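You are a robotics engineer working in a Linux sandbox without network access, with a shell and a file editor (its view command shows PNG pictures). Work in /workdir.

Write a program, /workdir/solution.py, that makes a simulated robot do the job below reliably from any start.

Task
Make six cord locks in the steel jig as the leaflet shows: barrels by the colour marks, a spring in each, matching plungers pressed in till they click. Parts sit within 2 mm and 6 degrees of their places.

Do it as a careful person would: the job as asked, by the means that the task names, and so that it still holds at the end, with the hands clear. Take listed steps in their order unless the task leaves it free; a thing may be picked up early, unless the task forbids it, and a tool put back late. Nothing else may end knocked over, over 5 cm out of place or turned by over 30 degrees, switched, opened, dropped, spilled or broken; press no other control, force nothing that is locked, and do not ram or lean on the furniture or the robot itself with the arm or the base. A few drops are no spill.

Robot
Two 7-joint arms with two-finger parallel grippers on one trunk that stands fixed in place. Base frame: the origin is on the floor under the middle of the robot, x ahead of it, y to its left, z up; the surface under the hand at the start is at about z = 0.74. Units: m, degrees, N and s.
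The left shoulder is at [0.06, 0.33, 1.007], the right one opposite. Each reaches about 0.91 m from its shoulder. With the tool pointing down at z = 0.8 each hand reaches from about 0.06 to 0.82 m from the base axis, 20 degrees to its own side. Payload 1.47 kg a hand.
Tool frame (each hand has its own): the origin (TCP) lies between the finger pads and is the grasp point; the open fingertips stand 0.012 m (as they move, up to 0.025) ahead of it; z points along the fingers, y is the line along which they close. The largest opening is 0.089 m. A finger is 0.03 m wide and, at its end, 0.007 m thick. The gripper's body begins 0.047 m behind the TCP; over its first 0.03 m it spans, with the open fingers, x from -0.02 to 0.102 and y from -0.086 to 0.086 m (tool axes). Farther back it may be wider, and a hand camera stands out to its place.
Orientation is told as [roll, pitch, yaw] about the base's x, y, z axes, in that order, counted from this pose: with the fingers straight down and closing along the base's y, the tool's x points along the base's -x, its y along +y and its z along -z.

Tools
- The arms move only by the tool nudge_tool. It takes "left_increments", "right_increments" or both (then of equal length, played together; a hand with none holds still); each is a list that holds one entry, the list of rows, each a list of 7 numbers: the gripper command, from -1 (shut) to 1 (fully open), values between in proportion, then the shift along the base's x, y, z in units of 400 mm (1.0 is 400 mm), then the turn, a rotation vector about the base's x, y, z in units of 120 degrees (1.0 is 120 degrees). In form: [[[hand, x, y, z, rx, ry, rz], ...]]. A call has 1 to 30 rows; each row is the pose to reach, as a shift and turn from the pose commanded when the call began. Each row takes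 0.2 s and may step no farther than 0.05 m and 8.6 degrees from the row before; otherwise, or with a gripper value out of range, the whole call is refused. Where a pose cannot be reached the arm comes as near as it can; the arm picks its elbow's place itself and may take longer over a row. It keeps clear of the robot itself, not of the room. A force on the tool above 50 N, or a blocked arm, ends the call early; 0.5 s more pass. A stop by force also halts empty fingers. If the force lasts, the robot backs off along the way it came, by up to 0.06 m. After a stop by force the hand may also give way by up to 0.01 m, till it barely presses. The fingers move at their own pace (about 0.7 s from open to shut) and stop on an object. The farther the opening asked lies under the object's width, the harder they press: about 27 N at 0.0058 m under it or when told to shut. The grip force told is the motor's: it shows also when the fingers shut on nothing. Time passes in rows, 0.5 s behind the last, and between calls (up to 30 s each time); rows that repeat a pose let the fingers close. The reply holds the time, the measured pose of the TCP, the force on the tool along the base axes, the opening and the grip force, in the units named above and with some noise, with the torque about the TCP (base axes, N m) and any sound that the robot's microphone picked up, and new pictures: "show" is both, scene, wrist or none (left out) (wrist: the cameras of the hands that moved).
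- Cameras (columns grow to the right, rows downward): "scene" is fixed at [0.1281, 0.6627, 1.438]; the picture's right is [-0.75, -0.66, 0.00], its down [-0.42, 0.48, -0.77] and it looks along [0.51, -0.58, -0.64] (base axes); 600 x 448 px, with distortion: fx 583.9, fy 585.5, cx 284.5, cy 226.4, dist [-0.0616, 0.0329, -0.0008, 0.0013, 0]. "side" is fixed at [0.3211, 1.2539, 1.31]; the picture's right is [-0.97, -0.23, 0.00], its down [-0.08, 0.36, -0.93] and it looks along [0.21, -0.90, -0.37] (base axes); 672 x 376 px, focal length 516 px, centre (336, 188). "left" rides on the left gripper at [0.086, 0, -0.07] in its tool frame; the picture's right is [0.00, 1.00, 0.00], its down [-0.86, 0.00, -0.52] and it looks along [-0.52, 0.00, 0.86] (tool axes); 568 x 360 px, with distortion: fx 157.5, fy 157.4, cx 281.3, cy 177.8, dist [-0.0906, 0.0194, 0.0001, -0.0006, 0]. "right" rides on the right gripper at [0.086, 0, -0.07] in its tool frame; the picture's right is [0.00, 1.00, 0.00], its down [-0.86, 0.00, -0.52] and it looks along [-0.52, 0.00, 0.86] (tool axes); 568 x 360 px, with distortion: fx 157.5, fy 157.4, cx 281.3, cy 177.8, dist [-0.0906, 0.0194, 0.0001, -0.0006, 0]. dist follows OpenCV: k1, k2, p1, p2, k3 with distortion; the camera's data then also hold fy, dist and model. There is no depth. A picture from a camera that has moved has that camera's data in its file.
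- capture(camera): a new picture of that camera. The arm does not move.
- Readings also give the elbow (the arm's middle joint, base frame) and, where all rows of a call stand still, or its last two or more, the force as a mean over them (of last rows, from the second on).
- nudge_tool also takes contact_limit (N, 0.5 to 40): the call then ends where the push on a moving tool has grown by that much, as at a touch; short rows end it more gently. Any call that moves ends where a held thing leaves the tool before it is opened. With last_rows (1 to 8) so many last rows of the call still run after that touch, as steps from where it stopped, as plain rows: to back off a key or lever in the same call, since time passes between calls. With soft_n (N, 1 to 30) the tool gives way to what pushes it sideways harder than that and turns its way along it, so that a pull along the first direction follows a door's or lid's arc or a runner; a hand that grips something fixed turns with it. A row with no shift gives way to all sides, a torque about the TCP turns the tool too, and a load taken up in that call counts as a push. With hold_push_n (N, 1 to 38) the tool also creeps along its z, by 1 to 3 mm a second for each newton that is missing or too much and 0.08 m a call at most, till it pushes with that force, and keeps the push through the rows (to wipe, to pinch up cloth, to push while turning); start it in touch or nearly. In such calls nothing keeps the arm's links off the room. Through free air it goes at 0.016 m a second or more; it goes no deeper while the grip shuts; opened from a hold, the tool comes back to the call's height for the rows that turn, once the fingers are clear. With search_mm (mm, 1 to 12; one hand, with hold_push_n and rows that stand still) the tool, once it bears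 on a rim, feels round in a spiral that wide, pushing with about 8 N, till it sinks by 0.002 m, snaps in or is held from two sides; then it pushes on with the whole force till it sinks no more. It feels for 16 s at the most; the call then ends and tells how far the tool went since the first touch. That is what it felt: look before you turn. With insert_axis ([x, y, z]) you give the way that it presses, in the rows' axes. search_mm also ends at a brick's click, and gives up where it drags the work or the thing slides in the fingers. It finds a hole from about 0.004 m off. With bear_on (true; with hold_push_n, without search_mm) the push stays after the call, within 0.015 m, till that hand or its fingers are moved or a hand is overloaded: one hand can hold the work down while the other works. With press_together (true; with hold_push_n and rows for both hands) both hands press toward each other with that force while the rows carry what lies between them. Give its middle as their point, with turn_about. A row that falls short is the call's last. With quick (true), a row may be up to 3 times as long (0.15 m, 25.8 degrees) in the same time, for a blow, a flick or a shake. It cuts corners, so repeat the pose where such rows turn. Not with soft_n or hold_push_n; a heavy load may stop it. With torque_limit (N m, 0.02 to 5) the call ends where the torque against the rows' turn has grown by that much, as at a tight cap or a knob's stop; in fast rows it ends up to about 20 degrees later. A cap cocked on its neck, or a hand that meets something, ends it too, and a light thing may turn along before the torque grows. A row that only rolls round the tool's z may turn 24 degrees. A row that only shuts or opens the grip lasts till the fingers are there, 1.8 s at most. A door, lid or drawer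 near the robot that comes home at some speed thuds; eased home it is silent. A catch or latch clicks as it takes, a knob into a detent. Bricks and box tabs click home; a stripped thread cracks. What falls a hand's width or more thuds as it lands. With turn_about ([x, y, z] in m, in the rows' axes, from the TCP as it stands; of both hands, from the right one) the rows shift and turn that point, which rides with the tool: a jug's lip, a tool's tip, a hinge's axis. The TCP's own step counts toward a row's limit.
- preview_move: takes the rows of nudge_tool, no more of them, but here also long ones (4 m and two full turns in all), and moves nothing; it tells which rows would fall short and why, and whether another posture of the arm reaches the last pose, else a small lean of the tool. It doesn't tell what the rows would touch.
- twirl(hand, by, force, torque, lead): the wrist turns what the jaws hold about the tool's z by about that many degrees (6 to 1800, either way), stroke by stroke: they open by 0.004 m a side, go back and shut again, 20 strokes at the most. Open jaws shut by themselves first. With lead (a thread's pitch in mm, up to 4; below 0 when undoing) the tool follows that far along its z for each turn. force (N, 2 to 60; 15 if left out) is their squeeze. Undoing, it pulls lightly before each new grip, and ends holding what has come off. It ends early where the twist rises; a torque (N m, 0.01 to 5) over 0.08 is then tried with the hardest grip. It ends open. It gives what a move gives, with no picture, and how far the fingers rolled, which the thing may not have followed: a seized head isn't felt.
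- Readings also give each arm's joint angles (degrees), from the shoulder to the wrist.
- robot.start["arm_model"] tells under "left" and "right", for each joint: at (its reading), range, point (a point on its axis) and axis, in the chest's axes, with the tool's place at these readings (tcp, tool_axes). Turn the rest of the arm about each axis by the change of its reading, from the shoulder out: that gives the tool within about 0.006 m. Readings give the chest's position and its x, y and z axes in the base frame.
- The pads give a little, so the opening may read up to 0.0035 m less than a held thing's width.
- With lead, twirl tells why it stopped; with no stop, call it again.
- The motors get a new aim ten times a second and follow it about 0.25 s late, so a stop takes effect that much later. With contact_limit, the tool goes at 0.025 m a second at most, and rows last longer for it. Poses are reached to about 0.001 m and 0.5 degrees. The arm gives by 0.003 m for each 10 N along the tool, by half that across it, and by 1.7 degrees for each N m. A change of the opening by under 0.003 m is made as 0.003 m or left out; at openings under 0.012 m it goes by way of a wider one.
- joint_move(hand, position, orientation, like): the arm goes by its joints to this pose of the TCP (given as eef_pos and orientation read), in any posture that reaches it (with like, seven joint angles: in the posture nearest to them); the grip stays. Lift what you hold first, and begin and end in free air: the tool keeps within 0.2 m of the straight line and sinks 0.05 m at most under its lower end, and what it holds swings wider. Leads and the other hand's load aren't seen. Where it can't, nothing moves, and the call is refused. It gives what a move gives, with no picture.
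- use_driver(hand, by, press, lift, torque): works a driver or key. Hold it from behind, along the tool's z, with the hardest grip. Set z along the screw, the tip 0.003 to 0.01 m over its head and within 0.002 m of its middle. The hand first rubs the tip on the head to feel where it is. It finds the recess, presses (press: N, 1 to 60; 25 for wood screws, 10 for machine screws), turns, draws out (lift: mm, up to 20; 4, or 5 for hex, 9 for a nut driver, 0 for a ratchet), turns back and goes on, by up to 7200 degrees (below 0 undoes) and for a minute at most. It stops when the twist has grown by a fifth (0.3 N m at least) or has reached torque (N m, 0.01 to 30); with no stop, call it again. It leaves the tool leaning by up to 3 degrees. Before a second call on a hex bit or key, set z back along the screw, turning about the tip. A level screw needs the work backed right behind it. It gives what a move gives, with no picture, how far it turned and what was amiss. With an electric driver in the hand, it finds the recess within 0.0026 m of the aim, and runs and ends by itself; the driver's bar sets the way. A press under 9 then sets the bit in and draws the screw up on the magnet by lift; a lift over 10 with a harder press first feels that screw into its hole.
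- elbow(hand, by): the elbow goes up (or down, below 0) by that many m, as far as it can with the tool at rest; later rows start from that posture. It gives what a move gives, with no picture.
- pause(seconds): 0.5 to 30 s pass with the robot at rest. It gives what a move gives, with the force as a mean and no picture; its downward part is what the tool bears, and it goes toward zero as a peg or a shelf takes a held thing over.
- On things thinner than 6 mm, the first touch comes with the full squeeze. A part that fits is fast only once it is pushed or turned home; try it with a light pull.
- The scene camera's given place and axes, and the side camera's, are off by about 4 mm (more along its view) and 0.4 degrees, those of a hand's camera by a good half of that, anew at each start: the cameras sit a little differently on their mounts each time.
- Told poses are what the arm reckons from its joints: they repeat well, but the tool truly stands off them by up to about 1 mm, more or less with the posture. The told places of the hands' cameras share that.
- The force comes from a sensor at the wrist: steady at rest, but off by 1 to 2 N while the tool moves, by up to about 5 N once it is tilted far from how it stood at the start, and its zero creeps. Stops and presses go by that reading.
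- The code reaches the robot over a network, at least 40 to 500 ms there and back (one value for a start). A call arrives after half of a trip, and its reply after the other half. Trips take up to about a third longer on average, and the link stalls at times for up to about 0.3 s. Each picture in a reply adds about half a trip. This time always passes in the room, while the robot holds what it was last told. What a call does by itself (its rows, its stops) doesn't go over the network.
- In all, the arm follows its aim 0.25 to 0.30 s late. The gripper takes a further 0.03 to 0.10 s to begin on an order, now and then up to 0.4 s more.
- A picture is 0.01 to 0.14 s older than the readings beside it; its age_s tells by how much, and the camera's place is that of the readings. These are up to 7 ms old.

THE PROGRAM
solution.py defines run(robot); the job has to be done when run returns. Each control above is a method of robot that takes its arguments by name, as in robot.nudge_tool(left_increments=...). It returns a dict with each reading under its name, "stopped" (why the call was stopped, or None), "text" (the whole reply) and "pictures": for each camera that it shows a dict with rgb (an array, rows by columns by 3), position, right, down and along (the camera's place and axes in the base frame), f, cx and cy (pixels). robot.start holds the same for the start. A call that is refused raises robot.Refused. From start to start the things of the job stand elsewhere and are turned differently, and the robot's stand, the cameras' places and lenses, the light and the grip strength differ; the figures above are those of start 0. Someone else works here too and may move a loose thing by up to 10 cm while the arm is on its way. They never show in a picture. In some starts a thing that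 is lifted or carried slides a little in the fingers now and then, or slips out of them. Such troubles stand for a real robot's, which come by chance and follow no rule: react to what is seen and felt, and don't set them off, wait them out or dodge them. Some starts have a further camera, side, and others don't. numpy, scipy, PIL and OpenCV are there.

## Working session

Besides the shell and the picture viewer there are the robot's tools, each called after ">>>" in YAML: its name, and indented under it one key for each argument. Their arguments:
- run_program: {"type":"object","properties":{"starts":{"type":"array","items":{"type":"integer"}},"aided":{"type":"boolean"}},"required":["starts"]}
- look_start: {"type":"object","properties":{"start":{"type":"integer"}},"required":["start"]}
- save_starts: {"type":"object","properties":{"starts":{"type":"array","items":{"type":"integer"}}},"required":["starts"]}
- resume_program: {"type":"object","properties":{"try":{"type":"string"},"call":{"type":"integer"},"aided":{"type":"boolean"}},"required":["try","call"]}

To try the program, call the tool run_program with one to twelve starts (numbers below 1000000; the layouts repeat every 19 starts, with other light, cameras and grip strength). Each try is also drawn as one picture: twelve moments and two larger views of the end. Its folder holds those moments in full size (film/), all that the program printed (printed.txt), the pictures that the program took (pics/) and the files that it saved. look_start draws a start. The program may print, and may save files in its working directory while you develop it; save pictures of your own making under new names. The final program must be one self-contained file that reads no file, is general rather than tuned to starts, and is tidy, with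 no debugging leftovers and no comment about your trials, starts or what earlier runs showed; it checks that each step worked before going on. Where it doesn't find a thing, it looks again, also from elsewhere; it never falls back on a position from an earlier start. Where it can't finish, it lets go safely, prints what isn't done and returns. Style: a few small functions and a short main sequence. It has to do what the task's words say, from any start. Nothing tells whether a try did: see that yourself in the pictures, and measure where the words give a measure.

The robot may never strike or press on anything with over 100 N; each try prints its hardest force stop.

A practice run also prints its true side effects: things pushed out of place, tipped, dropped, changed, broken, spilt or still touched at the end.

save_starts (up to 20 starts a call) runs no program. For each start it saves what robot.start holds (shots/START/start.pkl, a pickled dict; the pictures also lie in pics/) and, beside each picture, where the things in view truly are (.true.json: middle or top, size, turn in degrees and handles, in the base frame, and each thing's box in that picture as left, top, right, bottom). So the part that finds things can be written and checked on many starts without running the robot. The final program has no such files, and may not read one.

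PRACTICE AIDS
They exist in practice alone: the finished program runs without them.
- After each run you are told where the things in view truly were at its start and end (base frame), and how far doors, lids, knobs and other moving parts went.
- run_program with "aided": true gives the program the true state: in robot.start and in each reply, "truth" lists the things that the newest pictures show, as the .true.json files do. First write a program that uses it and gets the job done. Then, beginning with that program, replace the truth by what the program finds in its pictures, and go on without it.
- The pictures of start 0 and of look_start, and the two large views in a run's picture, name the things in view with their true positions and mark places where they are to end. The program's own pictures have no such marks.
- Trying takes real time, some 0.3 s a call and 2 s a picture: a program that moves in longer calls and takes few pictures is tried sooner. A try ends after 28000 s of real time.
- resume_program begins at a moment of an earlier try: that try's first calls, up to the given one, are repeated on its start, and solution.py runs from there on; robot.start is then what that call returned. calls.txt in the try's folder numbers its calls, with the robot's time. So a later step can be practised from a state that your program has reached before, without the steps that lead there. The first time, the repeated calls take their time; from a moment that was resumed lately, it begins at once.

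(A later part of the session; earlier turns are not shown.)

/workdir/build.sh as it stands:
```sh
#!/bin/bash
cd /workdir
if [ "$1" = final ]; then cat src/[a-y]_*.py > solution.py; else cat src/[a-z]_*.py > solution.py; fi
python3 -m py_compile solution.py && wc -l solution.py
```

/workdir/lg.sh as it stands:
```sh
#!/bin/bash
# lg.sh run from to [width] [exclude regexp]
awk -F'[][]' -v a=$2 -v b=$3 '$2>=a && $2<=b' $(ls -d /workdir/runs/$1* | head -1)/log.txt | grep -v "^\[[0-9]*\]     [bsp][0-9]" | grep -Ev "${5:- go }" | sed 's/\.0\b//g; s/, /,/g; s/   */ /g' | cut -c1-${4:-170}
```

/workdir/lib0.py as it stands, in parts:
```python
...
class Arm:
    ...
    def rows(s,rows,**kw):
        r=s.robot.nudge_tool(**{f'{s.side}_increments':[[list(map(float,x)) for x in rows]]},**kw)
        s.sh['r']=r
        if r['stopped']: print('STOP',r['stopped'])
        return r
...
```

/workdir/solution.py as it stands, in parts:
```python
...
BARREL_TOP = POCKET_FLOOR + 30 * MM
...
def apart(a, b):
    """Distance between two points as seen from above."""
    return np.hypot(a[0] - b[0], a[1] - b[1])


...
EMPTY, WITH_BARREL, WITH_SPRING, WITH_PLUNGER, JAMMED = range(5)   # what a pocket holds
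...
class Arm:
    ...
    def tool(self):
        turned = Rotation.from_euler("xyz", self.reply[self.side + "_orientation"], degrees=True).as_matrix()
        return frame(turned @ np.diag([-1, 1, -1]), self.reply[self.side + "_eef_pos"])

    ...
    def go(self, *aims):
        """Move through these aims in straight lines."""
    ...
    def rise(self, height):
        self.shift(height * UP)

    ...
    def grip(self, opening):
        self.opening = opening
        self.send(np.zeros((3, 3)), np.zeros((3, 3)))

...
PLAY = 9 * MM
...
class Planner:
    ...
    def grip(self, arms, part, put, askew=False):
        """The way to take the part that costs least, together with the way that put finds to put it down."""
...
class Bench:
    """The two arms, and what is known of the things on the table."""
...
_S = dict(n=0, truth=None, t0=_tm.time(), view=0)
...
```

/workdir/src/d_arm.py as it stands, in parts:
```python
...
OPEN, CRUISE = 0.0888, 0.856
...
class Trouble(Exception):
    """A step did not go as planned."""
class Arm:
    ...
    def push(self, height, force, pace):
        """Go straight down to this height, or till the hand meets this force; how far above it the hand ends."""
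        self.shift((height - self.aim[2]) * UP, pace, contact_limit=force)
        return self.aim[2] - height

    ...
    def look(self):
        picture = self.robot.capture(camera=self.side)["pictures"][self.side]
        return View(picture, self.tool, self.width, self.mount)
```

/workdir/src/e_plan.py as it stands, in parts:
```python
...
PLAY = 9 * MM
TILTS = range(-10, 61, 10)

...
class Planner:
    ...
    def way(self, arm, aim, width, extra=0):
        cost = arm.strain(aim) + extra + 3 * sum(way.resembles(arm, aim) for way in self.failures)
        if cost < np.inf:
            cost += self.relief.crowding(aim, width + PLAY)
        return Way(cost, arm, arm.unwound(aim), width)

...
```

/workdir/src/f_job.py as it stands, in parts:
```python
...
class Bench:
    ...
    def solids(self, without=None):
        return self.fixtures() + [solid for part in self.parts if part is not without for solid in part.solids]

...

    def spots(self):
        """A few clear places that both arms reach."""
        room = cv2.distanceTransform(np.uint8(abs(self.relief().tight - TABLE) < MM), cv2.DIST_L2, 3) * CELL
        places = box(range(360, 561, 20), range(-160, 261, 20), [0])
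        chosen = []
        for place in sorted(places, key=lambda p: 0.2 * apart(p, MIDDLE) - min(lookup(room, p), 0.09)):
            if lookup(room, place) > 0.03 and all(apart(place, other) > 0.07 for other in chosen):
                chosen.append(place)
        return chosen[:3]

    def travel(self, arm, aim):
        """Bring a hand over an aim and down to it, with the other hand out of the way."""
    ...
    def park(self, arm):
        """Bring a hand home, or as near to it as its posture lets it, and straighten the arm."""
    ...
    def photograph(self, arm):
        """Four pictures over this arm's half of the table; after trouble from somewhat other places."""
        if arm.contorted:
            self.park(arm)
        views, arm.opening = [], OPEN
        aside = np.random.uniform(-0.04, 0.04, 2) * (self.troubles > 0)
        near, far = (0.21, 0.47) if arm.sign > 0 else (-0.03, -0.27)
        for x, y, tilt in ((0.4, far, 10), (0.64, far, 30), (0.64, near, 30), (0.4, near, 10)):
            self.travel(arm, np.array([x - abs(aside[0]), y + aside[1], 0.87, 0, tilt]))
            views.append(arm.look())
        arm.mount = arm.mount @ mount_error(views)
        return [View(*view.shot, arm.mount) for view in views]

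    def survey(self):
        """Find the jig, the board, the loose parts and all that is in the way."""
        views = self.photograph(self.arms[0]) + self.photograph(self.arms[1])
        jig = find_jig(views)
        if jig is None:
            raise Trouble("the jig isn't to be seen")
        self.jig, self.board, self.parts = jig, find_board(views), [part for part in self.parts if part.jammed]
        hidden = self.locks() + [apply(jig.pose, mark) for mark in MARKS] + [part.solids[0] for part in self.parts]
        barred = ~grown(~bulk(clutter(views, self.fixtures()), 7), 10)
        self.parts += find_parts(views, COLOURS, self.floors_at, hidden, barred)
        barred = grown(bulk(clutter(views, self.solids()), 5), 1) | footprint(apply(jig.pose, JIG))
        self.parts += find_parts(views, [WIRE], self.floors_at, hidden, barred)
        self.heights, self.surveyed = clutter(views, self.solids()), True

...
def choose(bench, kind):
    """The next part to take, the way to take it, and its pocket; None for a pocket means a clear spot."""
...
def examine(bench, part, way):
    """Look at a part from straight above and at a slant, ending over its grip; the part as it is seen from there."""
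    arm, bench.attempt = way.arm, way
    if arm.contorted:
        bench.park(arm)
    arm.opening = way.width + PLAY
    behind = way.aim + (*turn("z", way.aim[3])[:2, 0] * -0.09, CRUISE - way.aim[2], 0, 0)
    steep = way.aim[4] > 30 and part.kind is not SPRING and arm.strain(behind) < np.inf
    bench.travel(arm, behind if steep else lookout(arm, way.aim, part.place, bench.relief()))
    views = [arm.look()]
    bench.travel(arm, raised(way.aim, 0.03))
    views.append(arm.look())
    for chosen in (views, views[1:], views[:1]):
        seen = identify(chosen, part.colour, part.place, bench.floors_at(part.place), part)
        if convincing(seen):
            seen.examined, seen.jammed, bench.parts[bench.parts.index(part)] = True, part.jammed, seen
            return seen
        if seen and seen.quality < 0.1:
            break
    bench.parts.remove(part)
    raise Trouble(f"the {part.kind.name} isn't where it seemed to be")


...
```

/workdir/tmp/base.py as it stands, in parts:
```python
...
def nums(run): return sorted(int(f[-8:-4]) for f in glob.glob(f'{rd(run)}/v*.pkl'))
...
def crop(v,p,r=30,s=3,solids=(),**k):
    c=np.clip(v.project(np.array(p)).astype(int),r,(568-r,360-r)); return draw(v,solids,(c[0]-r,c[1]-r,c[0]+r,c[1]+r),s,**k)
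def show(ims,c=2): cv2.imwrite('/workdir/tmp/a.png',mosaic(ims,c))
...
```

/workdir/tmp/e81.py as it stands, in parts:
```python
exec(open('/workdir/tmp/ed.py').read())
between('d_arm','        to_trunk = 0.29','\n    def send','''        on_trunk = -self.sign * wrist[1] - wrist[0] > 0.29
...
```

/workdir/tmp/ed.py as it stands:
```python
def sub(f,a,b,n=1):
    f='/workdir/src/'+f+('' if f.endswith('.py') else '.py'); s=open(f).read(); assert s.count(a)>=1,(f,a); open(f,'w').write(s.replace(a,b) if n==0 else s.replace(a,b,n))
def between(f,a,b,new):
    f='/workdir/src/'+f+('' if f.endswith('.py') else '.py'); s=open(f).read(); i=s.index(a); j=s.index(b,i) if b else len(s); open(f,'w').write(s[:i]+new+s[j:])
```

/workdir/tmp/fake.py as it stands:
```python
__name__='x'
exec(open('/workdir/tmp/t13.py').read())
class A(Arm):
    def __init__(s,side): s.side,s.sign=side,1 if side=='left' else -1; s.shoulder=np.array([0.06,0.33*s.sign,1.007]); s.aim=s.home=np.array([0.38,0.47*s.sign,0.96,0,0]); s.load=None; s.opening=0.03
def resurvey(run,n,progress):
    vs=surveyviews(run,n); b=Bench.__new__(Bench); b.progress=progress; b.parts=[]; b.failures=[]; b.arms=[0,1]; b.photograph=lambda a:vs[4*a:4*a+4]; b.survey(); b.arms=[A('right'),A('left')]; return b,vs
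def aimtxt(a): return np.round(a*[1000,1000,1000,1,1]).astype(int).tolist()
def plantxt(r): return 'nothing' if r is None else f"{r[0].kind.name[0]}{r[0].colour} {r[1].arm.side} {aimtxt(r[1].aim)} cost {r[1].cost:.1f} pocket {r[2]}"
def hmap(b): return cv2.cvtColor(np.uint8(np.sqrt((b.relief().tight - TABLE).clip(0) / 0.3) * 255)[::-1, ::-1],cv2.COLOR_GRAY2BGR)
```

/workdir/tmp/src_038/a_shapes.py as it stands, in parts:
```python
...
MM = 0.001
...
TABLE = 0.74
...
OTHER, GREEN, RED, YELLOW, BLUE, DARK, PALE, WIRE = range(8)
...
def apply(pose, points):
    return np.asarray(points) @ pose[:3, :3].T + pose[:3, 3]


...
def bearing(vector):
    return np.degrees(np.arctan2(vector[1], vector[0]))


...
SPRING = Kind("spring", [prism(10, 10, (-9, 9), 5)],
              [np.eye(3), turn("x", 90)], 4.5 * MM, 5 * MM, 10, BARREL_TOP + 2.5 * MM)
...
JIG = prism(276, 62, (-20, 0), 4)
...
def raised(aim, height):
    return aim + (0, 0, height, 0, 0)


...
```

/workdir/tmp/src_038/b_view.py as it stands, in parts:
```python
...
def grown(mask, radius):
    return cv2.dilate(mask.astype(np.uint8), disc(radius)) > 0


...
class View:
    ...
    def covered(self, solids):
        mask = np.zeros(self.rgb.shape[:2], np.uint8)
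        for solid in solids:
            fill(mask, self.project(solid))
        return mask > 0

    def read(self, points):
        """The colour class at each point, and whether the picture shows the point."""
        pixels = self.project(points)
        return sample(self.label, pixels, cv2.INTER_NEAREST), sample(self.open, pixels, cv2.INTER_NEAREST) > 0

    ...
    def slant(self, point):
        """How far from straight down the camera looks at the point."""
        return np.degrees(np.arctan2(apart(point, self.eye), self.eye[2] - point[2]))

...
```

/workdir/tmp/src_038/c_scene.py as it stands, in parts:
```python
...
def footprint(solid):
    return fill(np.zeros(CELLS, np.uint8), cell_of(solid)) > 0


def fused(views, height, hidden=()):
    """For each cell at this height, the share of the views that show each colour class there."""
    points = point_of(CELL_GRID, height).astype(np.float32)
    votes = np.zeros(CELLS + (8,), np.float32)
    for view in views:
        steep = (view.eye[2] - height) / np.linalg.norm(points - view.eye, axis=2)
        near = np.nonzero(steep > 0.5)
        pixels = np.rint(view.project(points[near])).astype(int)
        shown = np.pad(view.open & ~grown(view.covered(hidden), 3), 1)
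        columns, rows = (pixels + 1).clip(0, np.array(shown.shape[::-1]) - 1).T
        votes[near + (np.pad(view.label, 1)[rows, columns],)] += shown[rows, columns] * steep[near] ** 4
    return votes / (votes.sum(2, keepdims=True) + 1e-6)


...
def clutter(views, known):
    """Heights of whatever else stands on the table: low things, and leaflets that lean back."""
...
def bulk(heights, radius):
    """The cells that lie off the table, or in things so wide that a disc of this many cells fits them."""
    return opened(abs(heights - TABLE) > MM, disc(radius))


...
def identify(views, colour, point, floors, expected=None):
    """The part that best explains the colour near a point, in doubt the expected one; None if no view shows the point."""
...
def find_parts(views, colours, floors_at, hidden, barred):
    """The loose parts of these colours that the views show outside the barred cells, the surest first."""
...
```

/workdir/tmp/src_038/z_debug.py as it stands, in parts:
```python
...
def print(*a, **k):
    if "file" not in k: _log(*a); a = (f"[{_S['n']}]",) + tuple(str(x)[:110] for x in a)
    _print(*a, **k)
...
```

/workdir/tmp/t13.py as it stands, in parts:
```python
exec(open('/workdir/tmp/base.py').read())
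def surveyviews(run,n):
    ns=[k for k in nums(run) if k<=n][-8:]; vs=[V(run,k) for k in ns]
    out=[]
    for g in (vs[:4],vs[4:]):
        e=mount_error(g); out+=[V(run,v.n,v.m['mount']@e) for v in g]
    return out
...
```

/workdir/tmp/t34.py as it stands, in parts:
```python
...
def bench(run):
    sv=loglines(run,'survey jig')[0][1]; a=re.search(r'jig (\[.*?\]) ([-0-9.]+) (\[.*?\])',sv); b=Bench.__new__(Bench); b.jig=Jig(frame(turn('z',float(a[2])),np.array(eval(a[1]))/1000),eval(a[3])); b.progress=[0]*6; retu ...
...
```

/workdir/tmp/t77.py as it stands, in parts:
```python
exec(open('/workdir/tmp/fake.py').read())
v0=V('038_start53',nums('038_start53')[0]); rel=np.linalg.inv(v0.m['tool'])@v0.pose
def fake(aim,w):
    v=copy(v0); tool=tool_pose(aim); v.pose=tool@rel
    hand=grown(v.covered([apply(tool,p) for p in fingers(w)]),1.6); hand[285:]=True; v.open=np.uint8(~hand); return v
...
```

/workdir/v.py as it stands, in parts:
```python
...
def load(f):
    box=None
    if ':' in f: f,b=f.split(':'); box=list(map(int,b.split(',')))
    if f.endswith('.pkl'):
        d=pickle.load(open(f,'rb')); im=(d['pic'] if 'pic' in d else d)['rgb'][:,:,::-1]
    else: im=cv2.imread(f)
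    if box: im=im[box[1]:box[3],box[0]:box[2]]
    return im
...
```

```bash
cd /workdir; cat > tmp/e82.py <<'E'
exec(open('/workdir/tmp/ed.py').read())
between('f_job','        """Four pictures over','        arm.mount =','''        """Six pictures over this arm's half of the table; after trouble from somewhat other places."""
        if arm.contorted:
            self.park(arm)
        views, arm.opening = [], OPEN
        aside = np.random.uniform(-0.05, 0.05) * (self.troubles > 0)
        rows, (near, far) = [(0.33, 0), (0.48, 10), (0.64, 30)], (0.21, 0.47) if arm.sign > 0 else (-0.03, -0.27)
        for y, (x, tilt) in [*product([far], rows), *product([near], rows[::-1])]:
            self.travel(arm, np.array([x, y + aside, 0.87, 0, tilt]))
            views.append(arm.look())
''')
sub('z_debug','[-8:]','[-12:]')
s=open('/workdir/tmp/t13.py').read()
s=s.replace("[-8:]; vs=","[-2*PER(run):]; vs=").replace("(vs[:4],vs[4:])","(vs[:PER(run)],vs[PER(run):])").replace("def surveyviews","def PER(run): return 4 if run<'039' else 6\ndef surveyviews")
open('/workdir/tmp/t13.py','w').write(s)
s=open('/workdir/tmp/fake.py').read().replace("vs[4*a:4*a+4]","vs[PER(run)*a:PER(run)*(a+1)]"); open('/workdir/tmp/fake.py','w').write(s)
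E
python3 tmp/e82.py; ./lg.sh 038_start42 492 620 150 " go |reply|survey|PHANTOM" | head -50
```

```text
[492] CHOOSE spring7@[385.6,46.2,745] up=[0.5,0.87,0] yaw=150 q=0.76 right [377,31.3,766.7,60,60] cost 5.6 pocket None
[494] straighten l J [-23,-23,-1,141,0,62,-24]
[498] seen spring7@[386.6,47.2,745] up=[0.5,0.87,0] yaw=150 q=0.76 TRUE larg spring d=[-0.6,-0.2,0] yaw=-34 tilt=90
[500] lower f=4 short=0 [378,32.3,766.7,60,60] F [1.1,-1,0.9] w 18.4
[503] GO FAILED right ([377.9,32.3,796.7,60,60],[37.6,13.3,6.3,146.8,158.9,40.6,-173.4]) -> [[377.9,32.3,856,60,60],[432.9,-47.1,856,45,-20],[432.9,-4
[503] Trouble: the move was stopped: stopped in row 15 (right hand): the held thing left the tool; the commanded pose is now the measured one
[515] straighten r J [-23,-23,-1,141,0,62,-23]
[523] CHOOSE spring7@[375.1,-81.7,749] up=[0,0,1] yaw=0 q=0.80 left [375.1,-81.7,772.9,-60,0] cost 1.5 pocket 3
[527] seen spring7@[376.1,-81.7,749] up=[0,0,1] yaw=0 q=0.74 TRUE larg spring d=[-0.1,-1.3,0] yaw=-59 tilt=180
[529] lower f=4 short=0 [376.1,-81.7,772.9,-60,0] F [0,0.4,0.2] w 18.4
[533] in hand TRUE larg spring d=[-0.9,-1.3,0.4] yaw=-108 tilt=180 w 10
[533] inspect 3 -> 1 
[535] in hand TRUE larg spring d=[-0.7,-1.3,-0.2] yaw=-108 tilt=180 w 10
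[536] line_up [-0.2,0.1,0]
[537] lower f=4 short=0 [664.4,59.2,805.1,-108,-0] F [-0.2,0.4,0.2] w 10
[541] inspect 3 -> 2 TRUE larg spring d=[-1.6,-1.1,0] yaw=-92 tilt=180
[541] CHOOSE nothing
[541] Trouble: no spring is in sight that a hand can take
[545] straighten l J [-23,-23,-1,141,0,62,-23]
[555] straighten r J [-22,-23,-2,141,-1,62,-23]
[563] CHOOSE nothing
[563] Trouble: no spring is in sight that a hand can take
[567] straighten l J [-23,-23,0,141,0,62,-24]
[577] straighten r J [-23,-23,0,141,0,62,-23]
[585] CHOOSE nothing
[585] Trouble: no spring is in sight that a hand can take
[589] straighten l J [-23,-23,0,141,0,62,-23]
[599] straighten r J [-23,-23,-1,141,0,62,-23]
[607] CHOOSE nothing
[607] Trouble: no spring is in sight that a hand can take
[611] straighten l J [-23,-23,-1,140,0,62,-23]
```

```bash
cd /workdir; cat > tmp/t79.py <<'E'
exec(open('/workdir/tmp/fake.py').read())
ims=[]
for run,p,ns in (('038_start42',(707,-3,745),range(476,761)),('038_start51',None,range(648,668))):
    if p is None: p=np.array([o[1][3] for o in pickle.load(open('/workdir/tmp/onjig.pkl','rb')) if o[0]==run][-1])
    else: p=np.array(p)/1000
    vs=[V(run,n) for n in nums(run) if n in ns][:44]; vs=sorted([v for v in vs if v.read(p[None])[1][0] and v.slant(p)<50],key=lambda v:np.linalg.norm(v.eye-p))
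    for v in vs[:10 if run[-2:]=='42' else 5]:
        r=identify([v],WIRE,p,(TABLE,)); print(v.n,round(v.slant(p)),((r.place-p)*1000).round(1),round(r.quality,2),r.pose[:3,2].round(2))
        ims+=[crop(v,p,26,3,r.solids if l else (),lab=l,txt=f'{v.n} {v.slant(p):.0f}') for l in (False,True)]
show(ims,10)
E
python3 tmp/t79.py
```

```text
535 26 [2. 2. 0.] 0.77 [ 0.97 -0.26  0.  ]
541 25 [-9. 10.  0.] 0.51 [ 0.71 -0.71  0.  ]
533 23 [-2.  6.  0.] 0.64 [ 0.71 -0.71  0.  ]
511 9 [-1.  6.  0.] 0.55 [ 0.71 -0.71  0.  ]
480 11 [0. 5. 0.] 0.51 [ 0.71 -0.71  0.  ]
595 14 [-1.  6.  0.] 0.54 [ 0.5  -0.87  0.  ]
551 14 [-1.  5.  0.] 0.55 [ 0.87 -0.5   0.  ]
573 22 [-2.  8.  0.] 0.54 [0.5  0.87 0.  ]
583 41 [10. -3.  0.] 0.62 [ 1. -0.  0.]
490 45 [10. -6.  0.] 0.65 [ 0.97 -0.26  0.  ]
666 2 [ 0.  0. -4.] 0.67 [ 0. -1.  0.]
664 25 [ 2.  0. -4.] 0.77 [ 0.87 -0.5   0.  ]
662 28 [-5.  1. -4.] 0.68 [ 0. -1.  0.]
652 47 [ 2. -3.  0.] 0.59 [0. 0. 1.]
```

View /workdir/tmp/a.png

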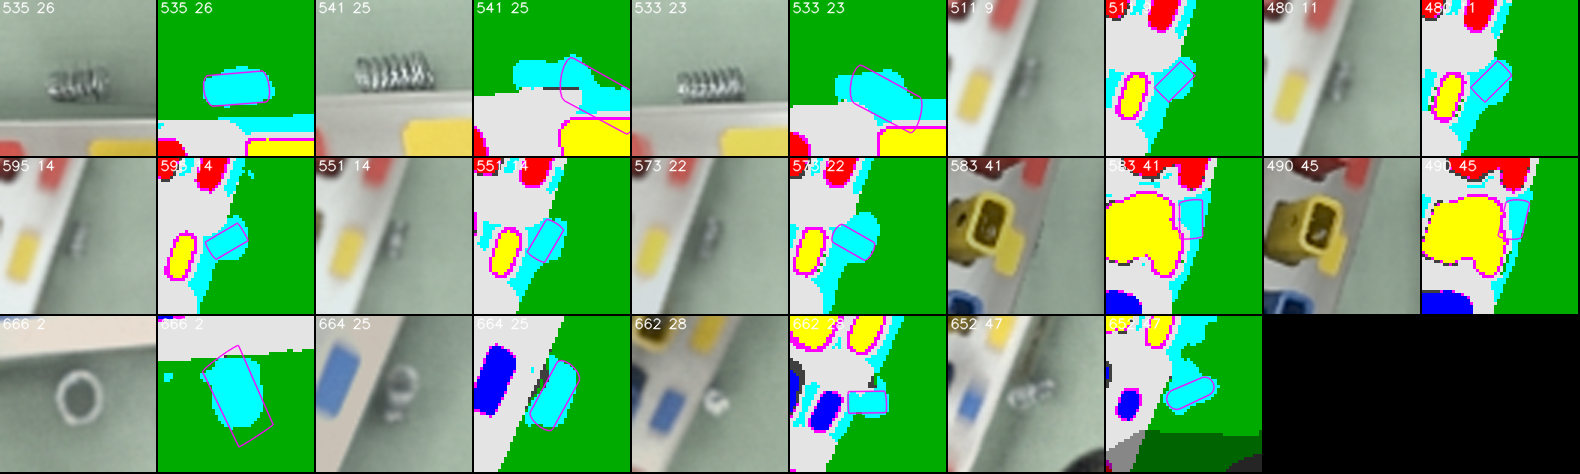

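```bash
cd /workdir; cat > tmp/e83.py <<'E'
exec(open('/workdir/tmp/ed.py').read())
sub('b_view','''    def read(self, points):''','''    def without(self, solids, margin=1):
        """This view with these things left out of it."""
        rest = copy(self)
        rest.open = self.open & ~grown(self.covered(solids), margin)
        return rest

    def read(self, points):''')
sub('c_scene','np.pad(view.open & ~grown(view.covered(hidden), 3), 1)','np.pad(view.without(hidden, 3).open, 1)')
sub('e_plan','TILTS = range(-10, 61, 10)','TILTS = (-10, -2, 0, 2, 10, 20, 30, 40, 50, 60)   # any tilt but 0 holds a part near the pads\' lower edge')
sub('f_job','''        barred = grown(bulk(clutter(views, self.solids()), 5), 1) | footprint(apply(jig.pose, JIG))
        self.parts += find_parts(views, [WIRE], self.floors_at, hidden, barred)
''','''        barred = grown(bulk(clutter(views, self.solids()), 5), 4) | footprint(apply(jig.pose, JIG))
        self.parts += find_parts(self.suited(views, WIRE), [WIRE], self.floors_at, hidden, barred)
''')
sub('f_job','''    def spots(self):''','''    def suited(self, views, colour):
        """The views in which to look for this colour: steel passes for wire, so the jig is left out for that."""
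        return [view.without([apply(self.jig.pose, JIG)]) if colour == WIRE else view for view in views]

    def spots(self):''')
sub('f_job','''    bench.travel(arm, raised(way.aim, 0.03))
    views.append(arm.look())
''','''    bench.travel(arm, raised(way.aim, CRUISE - 0.014 - way.aim[2]))
    if arm.push(way.aim[2] + 0.03, 12, 0.01) > 3 * MM:
        raise Trouble(f"something is in the way over the {part.kind.name}")
    views = bench.suited(views + [arm.look()], part.colour)
''')
E
python3 tmp/e83.py; sed -i 's/r=identify(\[v\],WIRE/r=identify([v.without([apply(J.pose,JIG)])],WIRE/; s/^    vs=\[V(run,n)/    J=truejig(run); vs=[V(run,n)/; s/; print(v.n,round/\n        if r is None: continue\n        print(v.n,round/' tmp/t79.py; python3 tmp/t79.py
cat > tmp/t80.py <<'E'
exec(open('/workdir/tmp/fake.py').read())
for run,ns,prog in (('038_start42',(563,585,607,629,651,673),[2,2,1,2,2,2]),('038_start43',(411,439,467,516,563,619,645),[2,2,2,2,2,1])):
  for n in ns:
    b,vs=resurvey(run,n,prog)
    print(n,[(np.round(p.place*1000).astype(int).tolist(),round(p.quality,2),round(bearing(p.top))) for p in b.parts if p.kind is SPRING], plantxt(choose(b,SPRING)))
E
python3 tmp/t80.py
```

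```text
535 26 [1. 1. 0.] 0.72 [ 0.97 -0.26  0.  ]
541 25 [2. 3. 0.] 0.45 [ 0.97 -0.26  0.  ]
533 23 [2. 3. 0.] 0.58 [ 0.97 -0.26  0.  ]
511 9 [0. 3. 0.] 0.5 [ 0.97 -0.26  0.  ]
480 11 [0. 1. 0.] 0.67 [ 0.97 -0.26  0.  ]
595 14 [-1.  2.  0.] 0.49 [ 0.97 -0.26  0.  ]
551 14 [0. 1. 0.] 0.7 [ 0.97 -0.26  0.  ]
573 22 [0. 2. 0.] 0.36 [ 0.97 -0.26  0.  ]
666 2 [ 1.  3. -4.] 0.72 [0.5  0.87 0.  ]
664 25 [ 2.  0. -4.] 0.77 [ 0.87 -0.5   0.  ]
662 28 [-5.  0. -4.] 0.62 [ 0. -1.  0.]
563 [([707, -2, 745], 0.59, -15)] nothing
585 [] nothing
607 [([707, -2, 745], 0.62, 0), ([863, 696, 745], 0.54, -45)] nothing
629 [([707, -1, 745], 0.64, -15)] nothing
651 [([708, -2, 745], 0.55, -15)] nothing
673 [([707, -2, 745], 0.58, -15)] nothing
411 [] nothing
439 [] nothing
467 [([767, -432, 749], 0.59, 0)] nothing
516 [([600, -554, 745], 0.52, -15)] s7 right [600, -554, 766, -105, 0] cost 10.9 pocket None
563 [] nothing
619 [([767, -433, 745], 0.56, -75)] nothing
645 [] nothing
```

```bash
cd /workdir; cat > tmp/exp11.py <<'E'

_E = dict(rng=np.random.default_rng(), k=int(np.random.default_rng().integers(3)), cover=9.5, out=[])
def _set(cover):
    up = (9.5 - cover) * MM
    SPRING.grip, SPRING.depth, SPRING.seat, _E["cover"] = 4.5 * MM + up / 2, 5 * MM - up / 2, BARREL_TOP + 2.5 * MM - up, cover
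_choose = choose
def choose(bench, kind):
    _set(9.5); r = _choose(bench, kind)
    if kind is SPRING and r and r[2] is not None and abs(r[1].aim[4]) <= 10:
        _E["k"] += 1; _set((9.5, 5.5, 3)[_E["k"] % 3])
    return r
_lu = line_up
def line_up(bench, arm, aim, pocket):
    aim = _lu(bench, arm, aim, pocket); ax = bench.jig.pose[:3, 0]
    _E["target"], _E["ax"], _E["pocket"] = aim.copy(), ax, pocket
    aim = aim + (*ax * _E["rng"].uniform(0.5, 1.6) * MM * _E["rng"].choice([-1, 1]), 0, 0)
    arm.go(raised(aim, 0.02))
    return aim
_lg = let_go
def let_go(arm):
    if arm.load.kind is not SPRING or "target" not in _E: return _lg(arm)
    t = _E.pop("target"); a = (arm.tool[:3, 3] - t[:3]) @ _E["ax"]; z = arm.tool[2, 3] - t[2]
    arm.grip(arm.width + PLAY); b = (arm.tool[:3, 3] - t[:3]) @ _E["ax"]
    _E["row"] = [_E["cover"], round(a / MM, 1), round(b / MM, 1), round(z / MM, 1), round(arm.aim[4])]
    arm.load = None; arm.rise(0.03)
_ct = contents
def contents(view, pose, colour, expected):
    r = _ct(view, pose, colour, expected)
    if "row" in _E:
        T = [t for t in _S["truth"] if "spring" in t["name"] and apart(t["centre"], pose[:3, 3]) < 0.009]
        _E["out"].append(_E.pop("row") + [r] + ([round(T[0]["centre"][2] * 1000), T[0]["tilt"], round((T[0]["centre"] - pose[:3, 3]) @ _E["ax"] / MM)] if T else [0, 0, 0]))
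        _pk.dump(_E["out"], open("out.pkl", "wb"))
    return WITH_SPRING if r == JAMMED else r
Bench.finished = lambda b: min(b.progress) >= 2
def withdraw(bench): pass
def report(bench): pass
E
./build.sh && cat tmp/exp11.py >> solution.py && python3 -m py_compile solution.py
```

```text
1485 solution.py
```

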